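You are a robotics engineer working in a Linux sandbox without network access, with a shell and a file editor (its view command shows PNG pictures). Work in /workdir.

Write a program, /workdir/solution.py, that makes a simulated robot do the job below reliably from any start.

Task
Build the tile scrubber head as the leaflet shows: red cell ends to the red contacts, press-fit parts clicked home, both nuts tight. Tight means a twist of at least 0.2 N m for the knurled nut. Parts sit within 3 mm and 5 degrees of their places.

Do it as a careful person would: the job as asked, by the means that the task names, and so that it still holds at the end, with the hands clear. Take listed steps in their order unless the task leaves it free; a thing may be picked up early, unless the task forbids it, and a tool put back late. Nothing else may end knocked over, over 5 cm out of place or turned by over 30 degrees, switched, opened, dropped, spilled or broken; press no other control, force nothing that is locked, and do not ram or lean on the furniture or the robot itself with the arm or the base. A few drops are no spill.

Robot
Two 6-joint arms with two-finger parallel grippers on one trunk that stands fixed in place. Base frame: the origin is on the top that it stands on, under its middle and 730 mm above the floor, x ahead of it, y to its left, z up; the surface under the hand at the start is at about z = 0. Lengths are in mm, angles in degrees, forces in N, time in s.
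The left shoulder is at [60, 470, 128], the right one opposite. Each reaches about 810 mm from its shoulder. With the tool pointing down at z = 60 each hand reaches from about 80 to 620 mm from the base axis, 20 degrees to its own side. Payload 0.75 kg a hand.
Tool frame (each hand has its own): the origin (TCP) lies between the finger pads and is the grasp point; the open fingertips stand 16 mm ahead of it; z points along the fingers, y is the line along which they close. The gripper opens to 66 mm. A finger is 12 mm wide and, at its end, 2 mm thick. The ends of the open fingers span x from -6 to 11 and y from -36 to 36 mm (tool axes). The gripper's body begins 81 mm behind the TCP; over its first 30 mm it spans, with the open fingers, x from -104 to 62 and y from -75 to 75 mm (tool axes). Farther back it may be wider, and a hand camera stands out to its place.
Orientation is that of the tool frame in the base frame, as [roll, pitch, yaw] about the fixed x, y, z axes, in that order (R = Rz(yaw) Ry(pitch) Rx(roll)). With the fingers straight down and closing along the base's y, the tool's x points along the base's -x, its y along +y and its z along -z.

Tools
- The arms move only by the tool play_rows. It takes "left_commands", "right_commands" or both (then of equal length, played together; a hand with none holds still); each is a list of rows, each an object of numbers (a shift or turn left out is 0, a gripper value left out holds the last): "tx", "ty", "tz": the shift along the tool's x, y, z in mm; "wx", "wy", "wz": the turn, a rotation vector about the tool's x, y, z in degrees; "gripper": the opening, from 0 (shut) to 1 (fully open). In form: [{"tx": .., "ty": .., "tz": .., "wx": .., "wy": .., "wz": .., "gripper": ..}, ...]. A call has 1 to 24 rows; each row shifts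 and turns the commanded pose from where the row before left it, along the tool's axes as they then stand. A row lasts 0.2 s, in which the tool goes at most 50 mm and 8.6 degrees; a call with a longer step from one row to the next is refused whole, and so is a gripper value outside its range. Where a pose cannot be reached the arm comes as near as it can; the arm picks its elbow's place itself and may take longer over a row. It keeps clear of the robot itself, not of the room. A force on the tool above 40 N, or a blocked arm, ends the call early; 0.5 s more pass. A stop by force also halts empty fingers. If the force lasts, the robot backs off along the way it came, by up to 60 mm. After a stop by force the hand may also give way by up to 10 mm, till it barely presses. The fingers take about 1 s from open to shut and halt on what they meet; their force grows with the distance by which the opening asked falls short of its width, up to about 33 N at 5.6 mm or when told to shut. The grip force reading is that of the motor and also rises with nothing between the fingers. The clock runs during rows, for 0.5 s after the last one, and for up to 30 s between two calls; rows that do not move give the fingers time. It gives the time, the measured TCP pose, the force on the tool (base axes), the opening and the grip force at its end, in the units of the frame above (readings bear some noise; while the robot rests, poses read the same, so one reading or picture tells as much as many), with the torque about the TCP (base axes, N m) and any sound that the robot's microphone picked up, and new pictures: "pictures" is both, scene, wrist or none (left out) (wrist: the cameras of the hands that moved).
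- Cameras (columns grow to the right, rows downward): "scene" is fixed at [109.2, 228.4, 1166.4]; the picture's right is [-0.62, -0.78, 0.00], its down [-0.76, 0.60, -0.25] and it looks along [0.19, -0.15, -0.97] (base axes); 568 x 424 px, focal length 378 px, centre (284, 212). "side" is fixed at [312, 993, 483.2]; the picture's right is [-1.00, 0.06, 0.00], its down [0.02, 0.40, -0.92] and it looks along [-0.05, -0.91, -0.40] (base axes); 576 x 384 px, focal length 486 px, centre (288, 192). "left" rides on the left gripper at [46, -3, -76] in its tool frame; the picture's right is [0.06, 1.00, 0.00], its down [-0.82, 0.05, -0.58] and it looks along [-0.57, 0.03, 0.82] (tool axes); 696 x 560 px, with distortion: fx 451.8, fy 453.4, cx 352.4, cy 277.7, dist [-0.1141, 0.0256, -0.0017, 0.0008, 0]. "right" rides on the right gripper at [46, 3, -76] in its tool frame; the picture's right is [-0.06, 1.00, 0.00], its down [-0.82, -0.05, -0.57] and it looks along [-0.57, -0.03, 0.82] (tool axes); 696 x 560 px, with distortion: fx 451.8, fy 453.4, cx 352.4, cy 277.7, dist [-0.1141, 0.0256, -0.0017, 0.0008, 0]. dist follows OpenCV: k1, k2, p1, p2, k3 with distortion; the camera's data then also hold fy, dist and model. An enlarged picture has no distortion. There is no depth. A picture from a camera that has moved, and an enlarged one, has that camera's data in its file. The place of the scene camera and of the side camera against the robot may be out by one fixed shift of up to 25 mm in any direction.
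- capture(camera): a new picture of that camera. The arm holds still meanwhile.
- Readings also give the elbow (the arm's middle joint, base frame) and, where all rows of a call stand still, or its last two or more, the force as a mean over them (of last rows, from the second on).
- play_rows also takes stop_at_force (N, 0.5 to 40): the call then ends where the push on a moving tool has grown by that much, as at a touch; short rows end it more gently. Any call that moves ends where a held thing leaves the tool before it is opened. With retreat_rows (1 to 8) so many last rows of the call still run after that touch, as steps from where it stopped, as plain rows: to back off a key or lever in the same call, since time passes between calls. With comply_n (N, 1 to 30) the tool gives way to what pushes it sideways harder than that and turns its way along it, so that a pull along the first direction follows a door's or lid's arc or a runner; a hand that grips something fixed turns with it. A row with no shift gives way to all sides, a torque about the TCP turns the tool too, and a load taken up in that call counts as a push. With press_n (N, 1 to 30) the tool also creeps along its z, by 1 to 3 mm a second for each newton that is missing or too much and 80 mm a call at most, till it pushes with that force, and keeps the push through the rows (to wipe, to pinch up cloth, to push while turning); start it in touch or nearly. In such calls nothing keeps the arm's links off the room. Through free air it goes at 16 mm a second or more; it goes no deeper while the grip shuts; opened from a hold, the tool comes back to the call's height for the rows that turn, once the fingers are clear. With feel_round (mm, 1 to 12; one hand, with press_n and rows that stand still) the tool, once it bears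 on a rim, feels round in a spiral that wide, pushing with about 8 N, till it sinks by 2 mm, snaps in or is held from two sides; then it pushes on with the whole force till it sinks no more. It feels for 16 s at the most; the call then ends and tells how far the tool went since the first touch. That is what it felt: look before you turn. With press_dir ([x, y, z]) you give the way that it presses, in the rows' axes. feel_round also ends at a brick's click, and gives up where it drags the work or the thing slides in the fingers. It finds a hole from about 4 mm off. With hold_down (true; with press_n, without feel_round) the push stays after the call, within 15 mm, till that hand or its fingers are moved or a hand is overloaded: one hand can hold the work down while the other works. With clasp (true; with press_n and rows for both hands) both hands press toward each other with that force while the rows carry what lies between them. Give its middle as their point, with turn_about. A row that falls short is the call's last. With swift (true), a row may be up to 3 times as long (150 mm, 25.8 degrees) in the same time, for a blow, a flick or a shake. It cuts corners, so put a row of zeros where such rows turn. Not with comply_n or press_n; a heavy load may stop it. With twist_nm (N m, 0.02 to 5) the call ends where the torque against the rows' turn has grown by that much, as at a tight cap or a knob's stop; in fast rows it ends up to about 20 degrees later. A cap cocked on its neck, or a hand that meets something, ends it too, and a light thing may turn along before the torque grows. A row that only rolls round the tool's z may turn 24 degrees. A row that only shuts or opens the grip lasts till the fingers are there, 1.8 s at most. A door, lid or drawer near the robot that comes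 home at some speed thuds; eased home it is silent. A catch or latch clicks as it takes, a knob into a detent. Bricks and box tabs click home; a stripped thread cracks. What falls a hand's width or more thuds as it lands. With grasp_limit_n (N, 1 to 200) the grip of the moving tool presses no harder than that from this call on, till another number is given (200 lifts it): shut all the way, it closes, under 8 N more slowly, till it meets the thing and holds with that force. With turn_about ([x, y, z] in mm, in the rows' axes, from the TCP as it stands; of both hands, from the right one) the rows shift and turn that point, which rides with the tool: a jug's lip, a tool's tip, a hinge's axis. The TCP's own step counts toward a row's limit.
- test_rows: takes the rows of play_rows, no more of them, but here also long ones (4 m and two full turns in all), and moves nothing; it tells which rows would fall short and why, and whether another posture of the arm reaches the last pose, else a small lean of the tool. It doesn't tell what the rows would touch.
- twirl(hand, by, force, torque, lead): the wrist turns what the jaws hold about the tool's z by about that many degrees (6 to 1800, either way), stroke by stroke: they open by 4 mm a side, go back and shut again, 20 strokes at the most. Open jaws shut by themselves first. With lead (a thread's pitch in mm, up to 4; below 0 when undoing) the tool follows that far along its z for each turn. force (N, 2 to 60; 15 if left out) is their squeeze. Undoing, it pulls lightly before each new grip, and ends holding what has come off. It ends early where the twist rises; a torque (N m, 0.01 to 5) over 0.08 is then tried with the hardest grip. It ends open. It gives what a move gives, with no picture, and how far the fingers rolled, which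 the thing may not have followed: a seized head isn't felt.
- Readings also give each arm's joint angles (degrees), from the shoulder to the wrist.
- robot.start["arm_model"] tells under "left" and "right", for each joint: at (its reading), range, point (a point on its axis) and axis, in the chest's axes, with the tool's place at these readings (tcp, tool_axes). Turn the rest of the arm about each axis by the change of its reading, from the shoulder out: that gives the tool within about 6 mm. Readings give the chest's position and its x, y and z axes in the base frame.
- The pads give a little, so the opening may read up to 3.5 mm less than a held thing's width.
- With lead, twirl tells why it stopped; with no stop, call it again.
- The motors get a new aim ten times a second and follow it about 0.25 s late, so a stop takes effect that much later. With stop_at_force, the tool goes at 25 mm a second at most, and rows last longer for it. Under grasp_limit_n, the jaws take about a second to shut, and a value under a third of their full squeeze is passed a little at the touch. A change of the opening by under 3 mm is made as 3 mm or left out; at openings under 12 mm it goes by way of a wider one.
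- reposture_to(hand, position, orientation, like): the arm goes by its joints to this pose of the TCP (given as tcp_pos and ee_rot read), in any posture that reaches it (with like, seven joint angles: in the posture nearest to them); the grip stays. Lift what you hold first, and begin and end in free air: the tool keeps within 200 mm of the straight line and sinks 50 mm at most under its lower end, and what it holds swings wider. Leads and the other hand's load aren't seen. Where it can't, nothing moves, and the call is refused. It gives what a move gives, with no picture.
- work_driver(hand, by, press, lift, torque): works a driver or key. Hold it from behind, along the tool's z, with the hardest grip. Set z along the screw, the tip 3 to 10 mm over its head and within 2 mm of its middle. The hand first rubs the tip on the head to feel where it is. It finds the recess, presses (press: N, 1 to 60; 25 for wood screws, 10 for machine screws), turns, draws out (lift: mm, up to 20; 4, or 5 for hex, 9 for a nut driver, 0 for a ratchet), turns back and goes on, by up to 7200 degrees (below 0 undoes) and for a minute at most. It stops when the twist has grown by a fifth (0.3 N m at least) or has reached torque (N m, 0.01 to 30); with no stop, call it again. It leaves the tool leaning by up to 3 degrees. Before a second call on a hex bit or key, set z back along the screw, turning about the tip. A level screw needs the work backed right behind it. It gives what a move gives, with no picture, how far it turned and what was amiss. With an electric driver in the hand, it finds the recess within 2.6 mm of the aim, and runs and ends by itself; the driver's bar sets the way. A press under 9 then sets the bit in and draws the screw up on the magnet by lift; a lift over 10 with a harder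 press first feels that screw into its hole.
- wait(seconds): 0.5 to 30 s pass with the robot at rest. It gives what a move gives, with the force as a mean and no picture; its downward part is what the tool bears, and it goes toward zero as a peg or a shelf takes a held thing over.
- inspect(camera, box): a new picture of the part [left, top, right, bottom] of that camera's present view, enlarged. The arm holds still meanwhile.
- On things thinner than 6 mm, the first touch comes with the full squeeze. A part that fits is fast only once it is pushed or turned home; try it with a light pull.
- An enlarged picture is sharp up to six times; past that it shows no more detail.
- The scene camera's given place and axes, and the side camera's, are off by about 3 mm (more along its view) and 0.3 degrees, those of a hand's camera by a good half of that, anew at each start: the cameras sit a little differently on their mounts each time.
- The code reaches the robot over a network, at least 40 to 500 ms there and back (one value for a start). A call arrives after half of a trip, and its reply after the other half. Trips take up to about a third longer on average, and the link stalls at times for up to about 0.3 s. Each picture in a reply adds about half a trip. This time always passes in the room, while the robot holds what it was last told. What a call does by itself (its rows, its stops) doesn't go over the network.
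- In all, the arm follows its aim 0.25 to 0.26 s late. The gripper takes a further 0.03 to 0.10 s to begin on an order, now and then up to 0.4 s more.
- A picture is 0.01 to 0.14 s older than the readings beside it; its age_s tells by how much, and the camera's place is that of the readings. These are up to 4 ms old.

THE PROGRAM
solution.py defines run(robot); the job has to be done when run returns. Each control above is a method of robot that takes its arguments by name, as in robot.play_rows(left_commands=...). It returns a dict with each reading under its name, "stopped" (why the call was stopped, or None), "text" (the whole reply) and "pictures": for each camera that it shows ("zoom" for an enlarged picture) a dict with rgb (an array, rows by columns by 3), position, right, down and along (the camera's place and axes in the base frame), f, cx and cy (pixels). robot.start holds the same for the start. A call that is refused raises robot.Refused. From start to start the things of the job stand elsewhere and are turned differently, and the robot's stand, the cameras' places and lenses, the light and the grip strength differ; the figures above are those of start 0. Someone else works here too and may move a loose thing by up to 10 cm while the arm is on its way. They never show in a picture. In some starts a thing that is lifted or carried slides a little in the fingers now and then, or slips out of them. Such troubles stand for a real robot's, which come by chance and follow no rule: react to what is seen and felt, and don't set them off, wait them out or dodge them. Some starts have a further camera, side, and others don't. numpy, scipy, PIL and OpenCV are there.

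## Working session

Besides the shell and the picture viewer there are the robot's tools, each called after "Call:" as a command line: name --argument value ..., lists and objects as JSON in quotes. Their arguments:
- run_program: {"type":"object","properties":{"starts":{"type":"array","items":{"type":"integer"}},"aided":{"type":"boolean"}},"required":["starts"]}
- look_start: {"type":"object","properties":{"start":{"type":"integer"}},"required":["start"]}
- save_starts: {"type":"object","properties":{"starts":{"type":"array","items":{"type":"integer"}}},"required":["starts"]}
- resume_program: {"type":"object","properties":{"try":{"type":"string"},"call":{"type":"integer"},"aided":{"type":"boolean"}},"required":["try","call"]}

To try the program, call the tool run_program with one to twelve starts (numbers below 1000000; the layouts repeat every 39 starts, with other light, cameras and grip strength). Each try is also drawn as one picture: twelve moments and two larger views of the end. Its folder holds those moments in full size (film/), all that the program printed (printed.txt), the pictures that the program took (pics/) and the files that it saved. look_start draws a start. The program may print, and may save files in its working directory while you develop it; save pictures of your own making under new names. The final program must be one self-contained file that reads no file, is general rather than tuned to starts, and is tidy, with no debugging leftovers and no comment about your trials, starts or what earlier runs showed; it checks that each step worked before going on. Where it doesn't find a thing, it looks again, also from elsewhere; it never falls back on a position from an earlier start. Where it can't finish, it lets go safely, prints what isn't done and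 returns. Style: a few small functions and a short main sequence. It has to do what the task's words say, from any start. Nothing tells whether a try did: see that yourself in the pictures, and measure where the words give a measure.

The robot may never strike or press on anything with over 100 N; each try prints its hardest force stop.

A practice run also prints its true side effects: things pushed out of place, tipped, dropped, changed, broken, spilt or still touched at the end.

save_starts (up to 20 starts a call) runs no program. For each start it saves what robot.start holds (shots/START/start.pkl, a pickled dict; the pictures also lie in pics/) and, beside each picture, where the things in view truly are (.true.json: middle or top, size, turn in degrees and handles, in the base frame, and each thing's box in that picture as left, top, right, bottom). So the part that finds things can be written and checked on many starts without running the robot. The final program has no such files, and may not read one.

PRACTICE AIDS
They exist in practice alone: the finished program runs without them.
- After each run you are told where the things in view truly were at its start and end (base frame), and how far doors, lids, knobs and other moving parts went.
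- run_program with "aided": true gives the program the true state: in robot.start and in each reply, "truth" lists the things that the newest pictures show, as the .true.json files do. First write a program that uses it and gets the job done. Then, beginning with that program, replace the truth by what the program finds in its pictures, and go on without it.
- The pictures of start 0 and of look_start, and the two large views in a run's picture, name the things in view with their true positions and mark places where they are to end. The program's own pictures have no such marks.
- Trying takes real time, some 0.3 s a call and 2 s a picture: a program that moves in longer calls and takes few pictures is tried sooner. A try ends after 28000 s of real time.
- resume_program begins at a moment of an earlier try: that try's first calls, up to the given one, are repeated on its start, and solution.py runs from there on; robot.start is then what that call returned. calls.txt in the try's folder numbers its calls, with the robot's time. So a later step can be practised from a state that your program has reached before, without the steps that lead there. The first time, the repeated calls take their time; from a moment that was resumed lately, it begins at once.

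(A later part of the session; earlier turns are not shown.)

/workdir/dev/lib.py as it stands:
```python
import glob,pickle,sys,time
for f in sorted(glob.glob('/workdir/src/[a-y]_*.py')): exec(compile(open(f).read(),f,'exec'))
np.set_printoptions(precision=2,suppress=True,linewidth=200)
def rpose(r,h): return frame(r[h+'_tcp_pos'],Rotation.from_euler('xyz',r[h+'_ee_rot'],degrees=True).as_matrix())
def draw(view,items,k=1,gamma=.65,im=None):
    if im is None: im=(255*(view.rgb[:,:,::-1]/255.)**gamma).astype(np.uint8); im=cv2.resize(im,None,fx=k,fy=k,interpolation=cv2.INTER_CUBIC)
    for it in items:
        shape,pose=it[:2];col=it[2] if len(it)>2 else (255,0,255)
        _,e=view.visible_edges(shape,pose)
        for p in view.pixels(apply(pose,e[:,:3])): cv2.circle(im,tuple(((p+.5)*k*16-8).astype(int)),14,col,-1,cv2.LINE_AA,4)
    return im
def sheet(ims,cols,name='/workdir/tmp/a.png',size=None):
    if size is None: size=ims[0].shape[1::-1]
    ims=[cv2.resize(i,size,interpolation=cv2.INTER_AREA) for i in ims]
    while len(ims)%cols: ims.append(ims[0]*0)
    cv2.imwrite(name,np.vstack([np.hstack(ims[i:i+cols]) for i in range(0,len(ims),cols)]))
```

View /workdir/runs/013_start1/film.png

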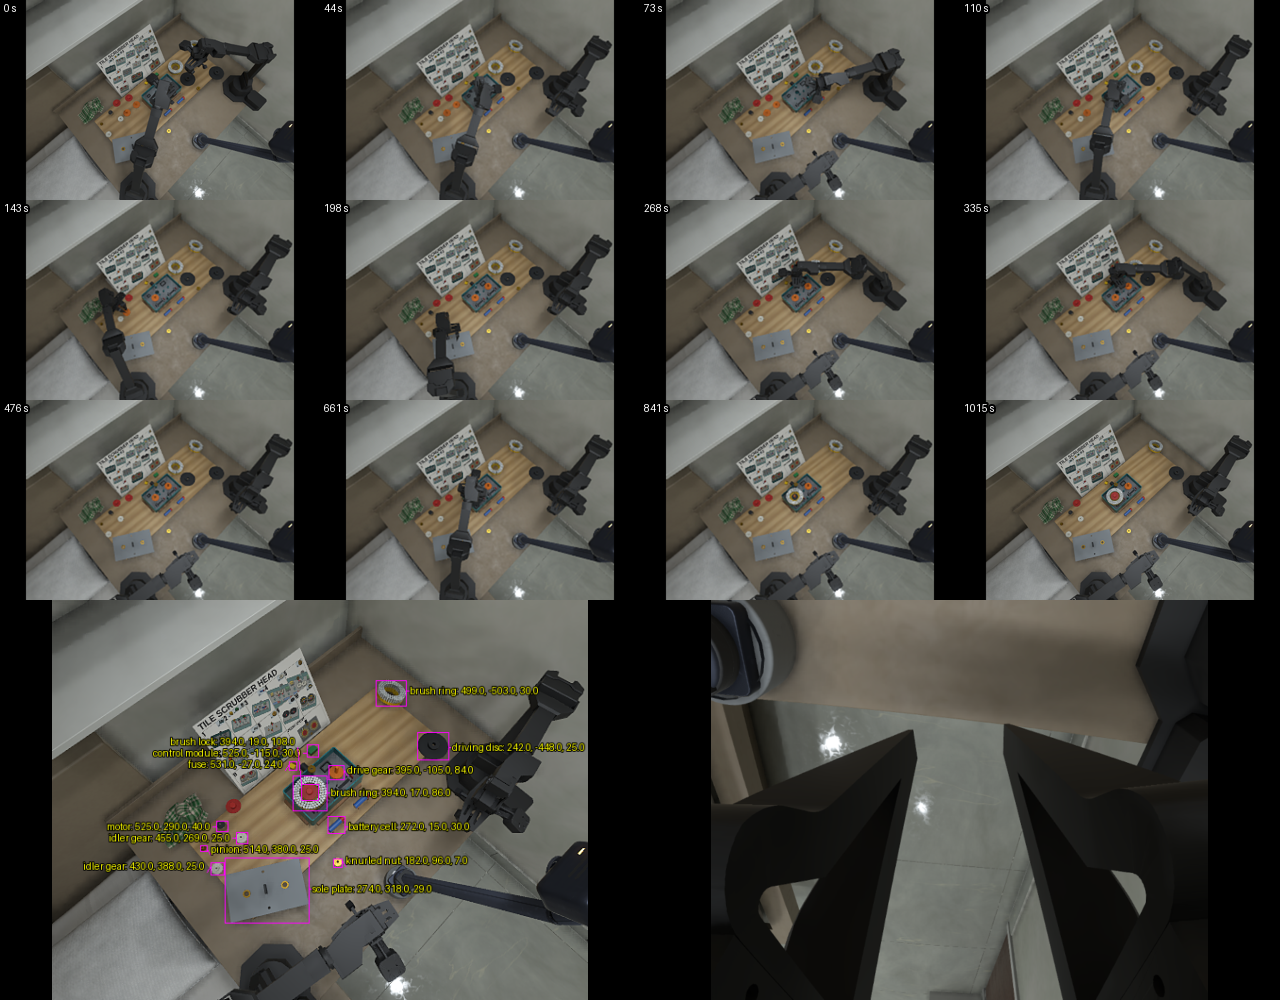

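```bash
cd /workdir; sed -n 78,95p runs/013_start1/trace.txt | cut -c1-200; echo; grep -n "" runs/013_start13/trace.txt | sed -n '/PART/p;/SETBACK/p;/GAVE/p;/HEARD/p;/STOPPED/p' | cut -c1-160 | head -50
```

```text
  58  162.1 PART 10 sole plate cpu 35
  72  168.9 survey origin [395.4 -41.7  17. ] missing [] inside [] scene moved [-0.4  0.8 -0.   0.  -0.  -0. ]
  74  199.1   sight sole plate True T m1.41 s0.78 tilt 0 [-127.6  370.3   11.6] moved [0.7 0.1 0.1] turned 0 arm [-0.5 -0.9 -0.6 -0.3  0.1 -0. ]
  74  199.1  grip left w6 tooltilt 30 q [ 34.  14. 116.   0.  81.   7.]
  75  202.0   sight sole plate True  m1.05 s0.75 tilt 0 [-127.3  369.4   11.6] moved [ 0.3 -0.9  0. ] turned -0 arm [-0.  -0.8 -0.6 -0.2  0.   0. ]
  76  203.1   fingers 16 -> 16.0 tip [-129.7  371.4   26.6]
  78  205.5   fingers 0 -> 6.5 tip [-128.9  370.     8.2]
  79  207.3   hold s0.69 e90 slid [ 0.1  0.2 -0.3  0.5 -0.2  0.2] at [-128.   369.8   21.4] ax [0.1 0.1] F [ -0.3   0.7 -11.1] w6.5
  79  207.3  place SEAT tooltilt 30 q [  66.   48.   46.  -29.   75. -105.]
  80  209.6 STOPPED stopped in row 5 (left hand): the held thing left the tool; the commanded pose is now the 
  80  209.6 SETBACK in line_up the part slipped out of the fingers
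  81  213.0   let go 8 w7.9
  97  221.4 survey origin [395.4 -41.7  17. ] missing [] inside [] scene moved [-0. -0. -0.  0. -0. -0.]
  97  221.4 PART 10 sole plate cpu 81
  99  251.8 overlook [ 0.   0.  92.3] 190 right
  99  251.8   register False  [0. 0. 0. 0. 0. 0.]
  99  251.8   SEEN s0.45 e176 [ 0.3 -0.1 -2.8  0.1  0.7  0.3]
  99  251.8 PART 12 knurled nut cpu 81

8:  26   82.9 PART 2 motor cpu 25
50:  44  139.2 SETBACK in press_home the part does not go home
52:  45  142.9 PART 2 motor cpu 29
57:  46  145.4 SETBACK in line_up the part has swung in the fingers
62:  65  173.3 PART 2 motor cpu 52
88:  81  257.7 PART 7 pinion cpu 55
125: 113  355.1 HEARD snap, snap
131: 114  358.6 PART 8 drive gear cpu 80
159: 126  393.1 PART 9 drive gear cpu 82
207: 146  453.6 PART 10 sole plate cpu 86
264: 194  560.3 SETBACK in press_home the part does not go home
266: 195  564.8 PART 10 sole plate cpu 109
304: 215  601.6 SETBACK in press_home the part does not go home
309: 234  628.5 PART 10 sole plate cpu 128
346: 271  741.7 SETBACK in press_home the part does not go home
347: 271  741.7 GAVE UP
348: 271  741.7 SETBACK in withdraw a part is still in the hand
350: 272  746.2 SETBACK in withdraw a part is still in the hand
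```

```bash
cd /workdir; for s in 0 2 3; do echo "== $s"; grep -E "PART|SETBACK|STOPPED|HEARD|watch|REACH|ERROR|GAVE|END" runs/013_start$s/trace.txt | cut -c1-130 | head -40; done
```

```text
== 0
  26   79.5 PART 8 drive gear cpu 29
  30   96.5 SETBACK in pick the part has moved
  45  107.6 PART 8 drive gear cpu 53
  56  165.5 PART 9 drive gear cpu 55
  70  205.8 PART 10 sole plate cpu 61
  94  264.1   watch s0.53 e214 [ 0.7 -0.2  0.3 -0.  -0.2  0. ]
  96  267.2   watch s0.54 e213 [ 0.   0.1 -0.1  0.  -0.1  0.1]
  98  269.9   watch s0.51 e198 [ 0.7  0.  -0.9  0.   0.   0.2]
  99  273.3 PART 11 knurled nut cpu 85
 140  414.4 STOPPED stopped in row 11 (right hand): the torque grew by the amount asked; the commanded pose is
 148  436.9 STOPPED stopped in row 10 (right hand): the torque grew by the amount asked; the commanded pose is
 149  439.7 PART 13 driving disc cpu 90
 167  484.3 PART 15 brush ring cpu 93
 184  532.1 PART 17 brush lock cpu 97
 199  577.0 HEARD snap
 202  588.4 END cpu 102 wall 3930 [[[-0.14, -2.29, -0.75, -0.09, -0.17, -0.16], [0.18, -0.27, 0.03, 0.17, 0.22, 0.16]], [[-0.22, -
== 2
  22   71.8 PART 8 drive gear cpu 25
  34  107.6 PART 9 drive gear cpu 27
  48  143.9 PART 10 sole plate cpu 30
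  69  200.4   watch s0.76 e352 [ 0.8 -0.2  0.7 -0.2 -0.1  0.2]
  71  202.8   watch s0.76 e348 [ 0.1  0.   0.1 -0.1  0.  -0.1]
  73  205.8   watch s0.74 e336 [ 0.1 -0.3  0.1 -0.1  0.   0.1]
  75  208.3   watch s0.72 e340 [-0.  -0.3  0.5 -0.2  0.   0.1]
  77  210.2   watch s0.73 e341 [-0.   0.1  0.5  0.   0.  -0. ]
  78  213.6 PART 12 knurled nut cpu 53
 145  430.1 STOPPED stopped in row 6 (left hand): the torque grew by the amount asked; the commanded pose is n
 157  462.8 STOPPED stopped in row 12 (left hand): the torque grew by the amount asked; the commanded pose is 
 158  465.8 PART 14 driving disc cpu 63
 171  499.0 PART 16 brush ring cpu 65
 186  538.7 PART 17 brush lock cpu 68
 201  579.4 HEARD snap
 202  582.6 PART 18 brush lock cpu 71
 217  616.0 STOPPED stopped in row 3 (left hand): the force on the tool passed its limit at 40 N (the readings
 217  616.0 HEARD snap
 217  616.0 SETBACK in dip stopped in row 3 (left hand): the force on the tool passed its limit at 40 N (the readings
 221  624.4 END cpu 76 wall 4313 [[[-0.12, -2.49, -0.54, -0.12, -0.17, -0.2], [0.1, -0.37, 0.16, 0.19, 0.05, -0.06]], [[-0.11, -1.
== 3
  25   72.8 PART 8 drive gear cpu 26
  41  116.2 PART 9 drive gear cpu 29
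  54  149.1 PART 10 sole plate cpu 31
  78  205.6   watch s0.53 e218 [-0.1 -0.   0.   0.2 -0.2 -0.1]
  80  208.2   watch s0.52 e209 [-0.   0.5  0.4  0.  -0.1  0.1]
  82  210.5   watch s0.50 e189 [ 0.5  0.3 -0.3 -0.1  0.1  0.2]
  83  213.7 PART 11 knurled nut cpu 53
 116  340.5 STOPPED stopped in row 12 (left hand): the torque grew by the amount asked; the commanded pose is 
 123  362.3 STOPPED stopped in row 9 (left hand): the torque grew by the amount asked; the commanded pose is n
 124  365.2 PART 14 driving disc cpu 58
 135  392.8 STOPPED stopped in row 19 (right hand): the held thing left the tool; the commanded pose is now th
 135  392.8 SETBACK in line_up the part slipped out of the fingers
 151  404.1 PART 14 driving disc cpu 76
 153  429.6 PART 16 brush ring cpu 77
 167  464.6 PART 18 brush lock cpu 79
 183  509.9 HEARD snap
 186  523.1 END cpu 85 wall 3373 [[[-0.11, -2.12, -0.63, -0.02, -0.24, -0.17], [0.15, -0.39, -0.03, 0.11, 0.26, 0.3]], [[-0.14, -2
```

```bash
cd /workdir; sed -n 8,131p runs/013_start13/trace.txt | cut -c1-170
```

```text
  26   82.9 PART 2 motor cpu 25
  29   96.0   sight motor True T m1.66 s0.64 tilt 90 [ 93.2 405.1  14.1] moved [ 2.4 -1.8  0.1] turned -0 arm [ 0.6 -0.1 -0.3  0.  -0.2  0.1]
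  29   96.0  grip left w28 tooltilt 54 q [ 38.  12. 134. -83.  49. 118.]
  30   99.6   sight motor True  m1.46 s0.60 tilt 90 [ 93.3 404.6  14.1] moved [ 0.1 -0.5 -0. ] turned 0 arm [ 0.4 -0.1  0.   0.  -0.1  0.1]
  31  101.2   fingers 38 -> 38.1 tip [ 90.  402.1  31.6]
  33  104.3   fingers 0 -> 26.7 tip [ 88.7 403.6  12.8]
  34  106.5   hold s0.62 e44 slid [ 0.1  0.2  1.7 -0.2  2.  -0.2] at [114.7 410.9  32.2] ax [-55.2 -15.3] F [  0.4   1.9 -10.7] w26.7
  34  106.5   flipped e17 
  34  106.5  place SEAT tooltilt 36 q [  66.   35.   76.  -34.   53. -108.]
  36  115.4   register True s0.71 e629 [-0.   0.9 -0.1  0.2 -0.  -0.2]
  36  115.4   hold s0.62 e48 slid [-0.   0.1  0.2 -0.1 -0.3 -0.1] at [26.  16.2 36. ] ax [0.2 0.6] F [-4.6 15.3 -1.2] w26.7
  36  115.4   off [-0.8 -1.5  8.8]
  37  118.0   stroke from [-1.1 -1.1  3.7] to [ 1.2  1.  -2.3] [0.5 0.1 0.5]
  37  118.0   register True s0.71 e599 [-0.1  0.3 -0.5  0.1 -0.   0.1]
  37  118.0   hold s0.63 e49 slid [ 0.   0.1  0.  -0.1  0.1 -0.1] at [28.3 18.5 29.5] ax [-0.2  0.1] F [-4.4 12.1 -0.1] w26.7
  37  118.0   off [1.3 0.6 2.3]
  38  120.6   stroke from [ 1.1  1.2 -2.8] to [-1.8  0.6 -3.8] [0.5 0.5 0.1]
  38  120.6   register True s0.69 e591 [ 0.2 -0.1 -0.1  0.  -0.   0. ]
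  38  120.6   hold s0.64 e48 slid [-0.   0.   0.  -0.1 -0.  -0. ] at [25.6 17.9 28.4] ax [ 0.3 -0. ] F [-4.4  9.1  1. ] w26.7
  38  120.6   off [-1.2 -0.2  1.2]
  38  120.6  lined up h 1.2
  39  123.2   dip 9.2 push 2 went [-0.3  0.1 -4.5]
  39  123.2   register True s0.70 e560 [-0.1  0.1 -0.2  0.   0.  -0. ]
  39  123.2   hold s0.63 e42 slid [ 0.   0.   0.1 -0.1  0.1 -0. ] at [25.1 18.3 23.5] ax [ 0.4 -0.4] F [-6.3 13.9  5.2] w26.7
  39  123.2   off [-1.7  0.2 -3.7]
  40  125.6   register True s0.71 e554 [ 0.2  0.3 -0.2  0.  -0.  -0. ]
  40  125.6   hold s0.57 e34 slid [ 0.5 -0.   0.6 -0.   1.6 -0. ] at [31.3 16.5 20.4] ax [-2.2  1.2] F [  3.5 -10.   13.1] w26.4
  40  125.6   off [ 3.5 -1.  13.2]
  41  128.2   register True s0.70 e544 [-0.   0.1 -0.   0.  -0.   0. ]
  41  128.2   hold s0.56 e30 slid [-0.   0.   0.2 -0.   0.1 -0. ] at [31.1 16.3 19.8] ax [-1.1  1. ] F [-5.3 13.6  7.6] w26.4
  41  128.2   off [ 3.8 -1.3 12.6]
  42  132.4   wiggle
  42  132.4   register True s0.70 e544 [ 0.1 -0.1  0.  -0.  -0.  -0. ]
  42  132.4   hold s0.55 e29 slid [-0.1  0.   0.3 -0.   0.1 -0. ] at [31.3 16.1 19.4] ax [-1.   1.1] F [-4.6 12.4  9. ] w26.4
  42  132.4   off [ 4.  -1.5 12.2]
  43  135.0   register True s0.70 e539 [ 0.1  0.  -0.1  0.  -0.   0. ]
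  43  135.0   hold s0.54 e27 slid [-0.   0.   0.1 -0.   0.1 -0. ] at [31.4 16.  19.2] ax [-1.1  1.2] F [ 3.4 -1.2 11.9] w26.4
  43  135.0   off [ 4.1 -1.5 12. ]
  44  139.2   wiggle
  44  139.2   register True s0.69 e529 [ 0.3 -0.   0.1  0.  -0.  -0.1]
  44  139.2   hold s0.52 e28 slid [-0.5  0.   0.4 -0.  -0.6 -0. ] at [31.8 15.8 18. ] ax [-0.3  0.8] F [-3.5 10.5  7.3] w26.4
  44  139.2   off [ 4.8 -1.9 10.8]
  44  139.2 SETBACK in press_home the part does not go home
  45  142.9   let go None w26.4
  45  142.9 PART 2 motor cpu 29
  45  142.9  place SEAT tooltilt 35 q [  66.   36.   75.  -32.   55. -110.]
  46  145.4   register True s0.71 e658 [ 0.4  0.   0.   0.1 -0.  -0. ]
  46  145.4   hold s0.48 e23 slid [ 7.5  0.8  3.8 -1.4 15.8 -1.2] at [35.1 13.1 42.1] ax [-14.9   6.6] F [  7.9 -18.5   0.3] w26.4
  46  145.4   off [ 2.3 -2.3 14. ]
  46  145.4 SETBACK in line_up the part has swung in the fingers
  47  149.5   let go None w26.4
  49  158.5   hold s0.49 e53 slid [-14.3  -1.5 -12.    2.1 -36.8   2.4] at [116.4 406.7  44.7] ax [-54.   -8.8] F [ 0.8 -2.4  6.1] w26.4
  51  165.0   let go 40 w40.5
  65  173.3 survey origin [351.7 -42.5  17. ] missing ['pinion'] inside [] scene moved [-0.4  0.3  0.1  0.   0.  -0. ]
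  65  173.3 PART 2 motor cpu 52
  67  211.0 overlook [26.9 18.  27.2] 190 right
  67  211.0   register True s0.67 e952 [ 0.9 -0.5  0.1  0.  -0.   0.1]
  67  211.0   UNSEEN s0.15 e-19 [-0.2 -0.3 18.1 -1.5  0.5  0. ]
  71  228.8   sight motor True T m1.47 s0.62 tilt 90 [ 92.1 402.6  13.9] moved [ 6.1 -0.7 -0.1] turned 0 arm [ 0.6 -0.2  1.1 -0.  -0.2  0. ]
  71  228.8  grip left w28 tooltilt 60 q [ 41.  15. 137. -93.  54. 147.]
  72  232.2   sight motor True  m1.33 s0.62 tilt 86 [ 90.2 402.1  13.5] moved [-2.  -0.5 -0.4] turned -4 arm [0. 0. 0. 0. 0. 0.]
  73  233.9   fingers 38 -> 38.4 tip [ 87.6 400.8  30.8]
  75  237.3   fingers 0 -> 26.7 tip [ 84.4 400.5  12.1]
  76  239.4   hold s0.71 e49 slid [-1.6  0.2 -1.1 -0.2 -2.7 -0.1] at [109.  411.8  34.4] ax [-52.5 -22.9] F [ -0.2   1.9 -10.3] w26.7
  76  239.4   flipped e20 
  76  239.4  place SEAT tooltilt 33 q [  65.   36.   74.  -29.   55. -112.]
  78  248.8   register True s0.70 e585 [ 0.3  0.1 -0.5  0.1 -0.1  0. ]
  78  248.8   hold s0.70 e47 slid [ 0.3  0.1  0.2 -0.2  0.6 -0.1] at [27.5 16.8 31.8] ax [-0.5  0.5] F [-7.6 18.9 -2.9] w26.7
  78  248.8   off [ 0.4 -1.   4.6]
  78  248.8  lined up h 4.6
  79  251.8   dip 12.6 push 2 went [  0.3   0.2 -10.1]
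  79  251.8   register True s0.69 e537 [ 0.2  0.1  0.1  0.  -0.  -0.1]
  79  251.8   hold s0.71 e46 slid [ 0.2  0.1  0.3 -0.1  0.5 -0. ] at [28.1 17.7 21.5] ax [-0.7 -0.3] F [-2.8  8.   3.9] w26.7
  79  251.8   off [ 0.9 -0.5 -5.7]
  80  254.3   register True s0.66 e376 [ 0.5 -0.3 -0.2 -0.1 -0.1 -0.1]
  80  254.3   hold s0.72 e48 slid [ 0.5 -0.   0.   0.1  1.1  0. ] at [28.4 17.7  7.1] ax [-1.  -0.1] F [ 2.8 -7.   6. ] w26.7
  80  254.3   off [ 1.1 -0.3 -0.1]
  81  257.7   let go 34 w33.6
  81  257.7   register True s0.69 e580 [-0.1 -0.1  0.1  0.1 -0.   0. ]
  81  257.7   SEEN s0.73 e68 [-0.3 -0.2 -2.1  0.2  1.   0. ]
  81  257.7 PART 7 pinion cpu 55
  94  262.4 survey origin [351.7 -42.5  17. ] missing ['pinion'] inside [] scene moved [-0.2  0.5  0.1  0.   0.   0.1]
  95  293.6 overlook [16.3 19.6  0. ] 280 right
  96  297.2 overlook [0. 0. 0.] 280 right
  99  312.5 overlook [-100.  520.    0.] 280 left
 100  318.1   sight pinion True T m1.78 s0.65 tilt 0 [109.2 458.   -9. ] moved [ 2.6 -2.5 -0. ] turned 0 arm [-0.   0.   0.1  0.   0.  -0. ]
 100  318.1  grip left w17 tooltilt 15 q [ -2.  20. 106.  21.  58.  76.]
 101  322.1   sight pinion True  m1.73 s0.66 tilt 0 [109.2 457.6  -9. ] moved [ 0.1 -0.4 -0. ] turned 0 arm [ 0.  -0.   0.3  0.   0.  -0. ]
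 102  323.8   fingers 27 -> 26.7 tip [108.  458.6   2.6]
 104  326.8   fingers 0 -> 16.2 tip [108.3 456.3 -13.4]
 105  329.2   hold s0.66 e44 slid [-0.6 -0.   3.1  0.3  1.9  0.1] at [106.7 459.1  -0.1] ax [-0.   1.5] F [ -0.6  -0.1 -10.3] w16.2
 105  329.2   flipped e16 
 105  329.2  place SEAT tooltilt 13 q [  60.   44.   51.   -6.   77. -132.]
 107  340.7   register True s0.67 e588 [ 0.7 -0.3 -0.1 -0.1  0.1 -0.1]
 107  340.7   hold s0.62 e42 slid [-0.3  0.1  1.8 -0.1  1.9  0. ] at [30.4 15.6 59.6] ax [-2.5  1.1] F [-3.7  6.4  2.8] w16.2
 107  340.7   off [ 3.1 -2.2  7.4]
 108  343.3   stroke from [ 3.3 -2.   2.4] to [ 2.1 -0.8  1.2] [-0.8 -0.6  0.2]
 108  343.3   register True s0.66 e561 [-0.  -0.1 -0.2 -0.   0.1 -0. ]
 108  343.3   hold s0.62 e40 slid [ 0.   0.   0.4 -0.1  0.8 -0. ] at [29.3 16.6 58. ] ax [-1.5  1.6] F [ 1.7 -5.7  5.5] w16.2
 108  343.3   off [ 2.2 -1.2  5.8]
 109  345.9   stroke from [ 2.2 -1.   0.7] to [ 0.8  0.1 -0.6] [-0.7 -0.3 -0. ]
 109  345.9   register True s0.66 e565 [ 0.2 -0.  -0.1 -0.   0.  -0.1]
 109  345.9   hold s0.65 e44 slid [-0.   0.   0.2 -0.   0.1  0. ] at [28.1 17.6 56.5] ax [-0.6  1.1] F [-14.9  24.1  -4.8] w16.2
 109  345.9   off [ 1.1 -0.3  4.3]
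 109  345.9  lined up h 4.3
 110  349.1   dip 12.3 push 2 went [ 0.7 -0.8 -8.9]
 110  349.1   register True s0.66 e552 [ 0.   0.1 -0.1 -0.   0.1  0. ]
 110  349.1   hold s0.60 e37 slid [ 0.  -0.   0.1 -0.   0.3 -0. ] at [28.7 17.2 47.3] ax [-0.4  0.4] F [-5.6  8.   0.2] w16.2
 110  349.1   off [ 1.7 -0.7 -5. ]
 111  351.1   dip 1.0 push 9 went [-1.3  1.5 -7.7]
 111  351.1   register True s0.64 e446 [ 0.1 -0.2 -0.1 -0.1  0.1  0. ]
 111  351.1   hold s0.64 e38 slid [ 0.1 -0.  -0.   0.1  0.3  0. ] at [27.3 18.9 39.5] ax [-0.1 -0.5] F [-9.  14.   0.3] w16.2
 111  351.1   off [ 0.4  0.9 -2.8]
 112  353.1   dip 1.0 push 15 went [-0.3  0.  -0.9]
 112  353.1   register True s0.65 e434 [ 0.1 -0.1 -0.2 -0.1  0.1 -0. ]
 112  353.1   hold s0.64 e39 slid [0.2 0.  0.  0.  1.3 0. ] at [27.1 18.9 38.3] ax [-1.2 -0.5] F [-3.1  4.3 12.8] w16.2
 112  353.1   off [ 0.1  0.9 -4. ]
 113  355.1 HEARD snap, snap
 113  355.1   dip 1.0 push 21 went [-1.  -0.6 -2.2]
 113  355.1   register True s0.66 e437 [ 0.2 -0.1 -0.  -0.1  0.   0.1]
 113  355.1   hold s0.50 e27 slid [-0.2 -0.  -0.7 -0.1 -0.6 -0. ] at [26.  18.4 36.8] ax [-0.4 -0.5] F [-10.6  15.2  10.3] w16.2
 113  355.1   off [-1.   0.3 -5.5]
 114  358.6   let go 23 w23.1
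 114  358.6 PART 8 drive gear cpu 80
```

```bash
cd /workdir; for s in 4 5 6 9; do echo "== $s"; grep -E "PART|SETBACK|STOPPED|HEARD|SEEN|REACH|ERROR|GAVE|flipped|STAGE" runs/013_start$s/trace.txt | cut -c1-120 | head -44; done
```

```text
== 4
  25   74.0 PART 0 fuse cpu 26
  33   95.4   flipped e-6 
  33   95.4  place STAGE tilt 90 tooltilt 8 q [ 76.  35.  77.   3.  56. -12.]
  43  129.5   flipped e19 
  43  129.5  place STAGE tilt 90 tooltilt 16 q [ 75.  37.  77.  -5.  83. -19.]
  52  148.1   flipped e9 
  52  148.1  place STAGE tilt 0 tooltilt 53 q [ 93.  20. 125. -87.  47. 128.]
  64  184.1   flipped e-1 
  72  201.2 HEARD snap
  73  204.2 PART 1 control module cpu 39
  83  226.6   flipped e25 
  83  226.6  place STAGE tilt 0 tooltilt 17 q [ 71.  32.  81.  19.  54. 127.]
  96  267.4   flipped e15 
 105  287.5 HEARD snap
 106  290.7 PART 2 motor cpu 44
 115  320.7   flipped e11 
 115  320.7  place STAGE tilt 0 tooltilt 44 q [  61.   49.   60.   46.   83. -112.]
 129  364.9   flipped e23 
 134  379.4   SEEN s0.57 e61 [-0.3 -0.2 -0.5  0.2  0.   0. ]
 134  379.4 PART 3 cell cpu 54
 145  405.6 HEARD snap
 146  408.7 PART 5 idler gear cpu 56
 154  429.5   flipped e-18 
 159  447.1   SEEN s0.49 e70 [ 0.2  0.   0.5 -0.4 -0.6 -0. ]
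 159  447.1 PART 7 pinion cpu 63
 167  469.0   flipped e-0 
 167  469.0  place STAGE tilt 90 tooltilt 15 q [71. 30. 86.  6. 75. 42.]
 176  494.4   flipped e21 
 184  515.3 HEARD snap
== 5
  21   70.6 PART 0 fuse cpu 23
  27   85.0   flipped e23 
  27   85.0  place STAGE tilt 90 tooltilt 23 q [ 71.  43.  67.  21.  65. -89.]
  38  116.5   flipped e10 
  47  136.4 HEARD snap
  48  139.3 PART 1 control module cpu 27
  57  160.7   flipped e30 
  65  176.0 HEARD snap
  66  179.2 PART 2 motor cpu 29
  74  200.9   flipped e23 
  74  200.9  place STAGE tilt 90 tooltilt 7 q [  71.   26.   94.    6.   64. -141.]
  87  238.6   flipped e16 
  94  258.5   SEEN s0.76 e72 [ 0.1  0.  -1.6 -0.2  0.8  0. ]
  94  258.5 PART 3 cell cpu 34
 107  288.0 HEARD snap
 108  291.0 PART 4 cell cpu 36
 121  325.1 HEARD snap
 122  328.0 PART 7 pinion cpu 39
 129  350.6   flipped e13 
 136  368.8 HEARD snap
== 6
  22   79.8 PART 0 fuse cpu 25
  29   98.9   flipped e7 
  29   98.9  place STAGE tilt 90 tooltilt 27 q [ 68.  49.  57.  24.  79. 125.]
  42  144.1   flipped e0 
  42  144.1  place STAGE tilt 90 tooltilt 4 q [72. 24. 97.  1. 62. 44.]
  51  168.7   flipped e15 
  59  190.2 HEARD snap
  60  193.6 PART 1 control module cpu 32
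  68  215.1   flipped e38 
  76  233.4 STOPPED stopped in row 3 (right hand): the force on the tool passed its limit at 40 N (the reading
  76  233.4 HEARD snap
  76  233.4 SETBACK in dip stopped in row 3 (right hand): the force on the tool passed its limit at 40 N (the reading
  77  236.8 PART 2 motor cpu 34
  87  262.5   flipped e36 
  87  262.5  place STAGE tilt 90 tooltilt 1 q [72. 24. 97. -0. 60. 45.]
  98  293.6   flipped e22 
 107  323.2   SEEN s0.76 e77 [ 0.1 -0.1 -1.4  0.1  0.7 -0. ]
 107  323.2 PART 4 cell cpu 39
 117  353.0 HEARD snap
 118  356.2 PART 6 idler gear cpu 41
 126  379.3   flipped e-27 
 131  395.5   SEEN s0.62 e107 [ 0.  -0.3 -0.3 -0.2 -0.6  0. ]
 131  395.5 PART 7 pinion cpu 44
 137  413.5   flipped e13 
 142  426.7 HEARD snap
== 9
  23   77.2 PART 0 fuse cpu 27
  31  102.1   flipped e11 
  39  118.8 HEARD snap
  40  121.9 PART 1 control module cpu 29
  49  144.0   flipped e33 
  49  144.0  place STAGE tilt 0 tooltilt 21 q [79. 30. 88. -8. 41. 25.]
  60  175.5   flipped e5 
  63  187.0 SETBACK in line_up the part has swung in the fingers
  64  191.0 PART 1 control module cpu 34
  64  191.0  place STAGE tilt 0 tooltilt 24 q [ 75.  41.  71.  -5.  93. -10.]
  73  214.6   flipped e13 
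  78  228.0 HEARD snap
  79  231.3 PART 2 motor cpu 37
  87  255.7   flipped e17 
  87  255.7  place STAGE tilt 90 tooltilt 8 q [ 73.  41.  67.   9.  70. -79.]
  99  290.9   flipped e18 
 109  323.1 SETBACK in press_home the part does not go home
 110  326.7 PART 2 motor cpu 44
 117  345.7 STOPPED stopped in row 6 (right hand): the force on the tool passed its limit at 47 N (the reading
 117  345.7 SETBACK in press_home stopped in row 6 (right hand): the force on the tool passed its limit at 47 N (the rea
 136  378.2 PART 2 motor cpu 64
 138  407.1   UNSEEN s0.14 e-22 [-0.3  0.5 18.5  0.3  1.   0. ]
 147  433.8   flipped e23 
 152  450.6   SEEN s0.70 e63 [ 0.3 -0.7 -1.8 -1.1  0.8  0. ]
 152  450.6 PART 3 cell cpu 68
 164  483.2 HEARD snap
 165  486.4 PART 5 idler gear cpu 70
 172  507.2   flipped e-16 
 178  528.4   SEEN s0.53 e80 [-0.1  0.1 -0.4 -0.7 -0.3 -0. ]
 178  528.4 PART 6 idler gear cpu 76
 185  545.3   flipped e-25 
 190  561.6   SEEN s0.53 e78 [ 0.1  0.1 -0.1 -0.  -0.5  0. ]
 190  561.6 PART 7 pinion cpu 80
 196  575.9   flipped e12 
 203  595.2 HEARD snap
```

```bash
cd /workdir; for s in 4 5 6 9; do echo "== $s"; grep -n "" runs/013_start$s/trace.txt | sed -n '/PART 7/,$p' | grep -E "dip|off|HEARD" | tail -9 | cut -c1-100; done; echo; awk '$1>=99 && $1<=118' runs/013_start9/trace.txt | grep -v register | cut -c1-170
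```

```text
== 4
265: 180  506.9   off [ 0.4 -2.3  5.5]
269: 181  509.1   off [ 0.6 -0.4  5.5]
271: 182  511.9   dip 13.5 push 2 went [ -1.7   1.1 -14.1]
274: 182  511.9   off [-0.9  1.1 -8.3]
275: 183  513.5   dip 1.0 push 9 went [-0.  -0.4 -0.6]
278: 183  513.5   off [-0.7  1.   1.3]
279: 184  515.3 HEARD snap
280: 184  515.3   dip 1.0 push 15 went [ 0.2 -0.8 -1.4]
283: 184  515.3   off [-0.3  0.6  0. ]
== 5
229: 133  364.2   dip 10.2 push 2 went [ -0.4   0.3 -11.1]
232: 133  364.2   off [-0.1 -0.1 -7. ]
233: 134  365.8   dip 1.0 push 9 went [-0.2 -0.  -0.6]
236: 134  365.8   off [-0.6  0.5  0.8]
237: 135  367.3   dip 1.0 push 15 went [ 0.1 -0.1  0. ]
240: 135  367.3   off [-0.6  0.3  0.7]
241: 136  368.8 HEARD snap
242: 136  368.8   dip 1.0 push 21 went [-0.1 -0.1 -1.1]
245: 136  368.8   off [-0.8  0.4 -0.8]
== 6
217: 138  417.6   off [ 1.2 -3.6 15. ]
221: 139  419.8   off [ 0.2 -1.   4.8]
223: 140  422.9   dip 12.8 push 2 went [ -0.9   1.8 -13.6]
226: 140  422.9   off [-0.6  1.  -9.1]
227: 141  424.9   dip 1.0 push 9 went [ 0.  -0.1 -0.5]
230: 141  424.9   off [-0.5  0.7  0.3]
231: 142  426.7 HEARD snap
232: 142  426.7   dip 1.0 push 15 went [ 0.4  0.8 -1.6]
235: 142  426.7   off [-0.1  0.7 -0.9]
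== 9
330: 200  588.5   dip 12.0 push 2 went [ -0.7   0.5 -13.3]
333: 200  588.5   off [-0.   0.8 -9.3]
334: 201  590.9   dip 1.0 push 9 went [ 0.  -0.  -0.4]
337: 201  590.9   off [0.  0.7 0.2]
338: 202  593.0   dip 1.0 push 15 went [ 0.1 -0.  -0.1]
341: 202  593.0   off [0.2 0.7 0.2]
342: 203  595.2 HEARD snap
343: 203  595.2   dip 1.0 push 21 went [-0.7  0.1 -1.6]
346: 203  595.2   off [-0.3  0.3 -0.8]

  99  290.9   hold s0.70 e44 slid [-1.  -0.4  3.4  0.3  1.8  0.2] at [-189.9  -48.9   14.1] ax [-49.4 -29. ] F [ 1.  -1.3 -9.6] w26.5
  99  290.9   flipped e18 
  99  290.9  place SEAT tooltilt 28 q [  61.   43.   60.  -26.   60. -120.]
 101  299.2   hold s0.53 e27 slid [-0.2  0.  -0.6 -0.1 -0.8 -0.1] at [28.7 17.7 33.9] ax [0.6 0.1] F [ -6.9 -13.3  -0.1] w26.5
 101  299.2   off [ 2.1 -0.3  6.7]
 102  301.6   stroke from [ 1.5 -0.9  1.6] to [-0.8 -0.3 -1. ] [-0.8  0.5 -0.2]
 102  301.6   hold s0.57 e30 slid [-0.   0.  -0.1 -0.  -0.2 -0. ] at [26.5 18.3 31.4] ax [0.5 0.4] F [2.3 3.5 4.4] w26.5
 102  301.6   off [-0.2  0.5  4.2]
 102  301.6  lined up h 4.2
 103  304.4   dip 12.2 push 2 went [-1.6 -1.5 -9.9]
 103  304.4   hold s0.52 e25 slid [ 0.1  0.1 -0.  -0.1  0.  -0.1] at [24.9 15.9 21.4] ax [1.  1.5] F [ -8.1 -14.4   6.2] w26.5
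 103  304.4   off [-1.6 -1.5 -5.8]
 104  306.8   hold s0.59 e35 slid [ 0.8 -0.2 -1.  -0.5  0.6 -0.3] at [28.  18.  21.1] ax [-1.  -0.3] F [ 7.5 14.8  9.3] w26.5
 104  306.8   off [ 0.7 -0.1 13.9]
 105  310.8   wiggle
 105  310.8   hold s0.56 e32 slid [ 0.3  0.   0.2  0.2 -0.2  0.1] at [30.  19.4 19.7] ax [-0.5 -1.1] F [12.6 23.4  8.9] w26.5
 105  310.8   off [ 2.9  1.  12.5]
 106  313.0   hold s0.57 e28 slid [ 0.4  0.1 -0.   0.2  0.4  0.1] at [30.5 19.3 20. ] ax [-1.4 -1.2] F [-1.1 -8.8 10.5] w26.5
 106  313.0   off [ 3.   0.8 12.8]
 107  316.8   wiggle
 107  316.8   hold s0.56 e31 slid [-0.  -0.   0.9 -0.   0.1 -0. ] at [32. 20. 18.] ax [-1.1 -0.8] F [12.3 20.8  8.4] w26.5
 107  316.8   off [ 4.7  1.7 10.8]
 108  319.1   hold s0.56 e30 slid [ 0.3  0.   0.4 -0.1  0.8 -0.1] at [32.7 20.2 17.7] ax [-2.1 -1. ] F [ 8.4 12.7 17.6] w26.5
 108  319.1   off [ 5.   1.9 10.4]
 109  323.1   wiggle
 109  323.1   hold s0.57 e34 slid [ 0.3  0.   0.1 -0.   0.5 -0. ] at [32.5 20.2 17.4] ax [-1.5 -1.2] F [16.2 27.9  8.1] w26.5
 109  323.1   off [ 5.   1.8 10.2]
 109  323.1 SETBACK in press_home the part does not go home
 110  326.7   let go None w26.5
 110  326.7 PART 2 motor cpu 44
 110  326.7  place SEAT tooltilt 27 q [  61.   43.   59.  -24.   61. -122.]
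 111  329.1   hold s0.57 e32 slid [ 0.   0.   0.1 -0.   0.1 -0. ] at [27.3 17.9 36.9] ax [-0.3 -0.6] F [10.4 17.8  1.2] w26.5
 111  329.1   off [ 0.3 -0.3  9.7]
 112  331.3   stroke from [ 0.1 -0.7  4.6] to [ 0.2 -0.2 -0.7] [ 0.1  0.  -0. ]
 112  331.3   hold s0.58 e33 slid [-0.   0.   0.  -0.1  0.  -0. ] at [27.5 18.3 31.4] ax [-0.2 -0.5] F [2.7 2.5 4.8] w26.5
 112  331.3   off [0.5 0.1 4.2]
 112  331.3  lined up h 4.2
 113  334.1   dip 12.2 push 2 went [  0.1  -1.7 -10.4]
 113  334.1   hold s0.58 e32 slid [ 0.3  0.  -0.2  0.1  0.3  0.1] at [27.9 16.  21. ] ax [-0.1  0.3] F [3.6 6.4 8.5] w26.5
 113  334.1   off [ 0.9 -1.9 -6.2]
 114  336.3   hold s0.54 e28 slid [-0.   0.   0.6 -0.1  0.2 -0. ] at [29.4 19.1 18.1] ax [-1.3 -0.3] F [ 5.8 10.1 16.5] w26.5
 114  336.3   off [ 2.   1.  10.9]
 115  338.5   hold s0.52 e48 slid [ -6.9  -0.1 -11.8   0.4 -21.6   0.3] at [19.3 16.7 24.2] ax [19.2  4.3] F [-0.9 -2.1 12.4] w26.5
 115  338.5   off [-0.   0.4 15.7]
 116  343.3   wiggle
 116  343.3   hold s0.47 e42 slid [ -4.6  -0.1  -8.3   0.2 -21.3   0.1] at [21.8 17.1 22.7] ax [18.8  4.8] F [ 7.6 16.1  7.7] w26.5
 116  343.3   off [ 2.3  1.  14.2]
 117  345.7 STOPPED stopped in row 6 (right hand): the force on the tool passed its limit at 47 N (the reading
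 117  345.7 SETBACK in press_home stopped in row 6 (right hand): the force on the tool passed its limit at 47 N (the reading
 118  349.2   let go None w26.5
```

```bash
cd /workdir; python3 dev/ev.py 013:9:102,104,109,115 013:13:38,39,40,44,46 full 2>&1 | tail -3
```

```text
(no output)
```

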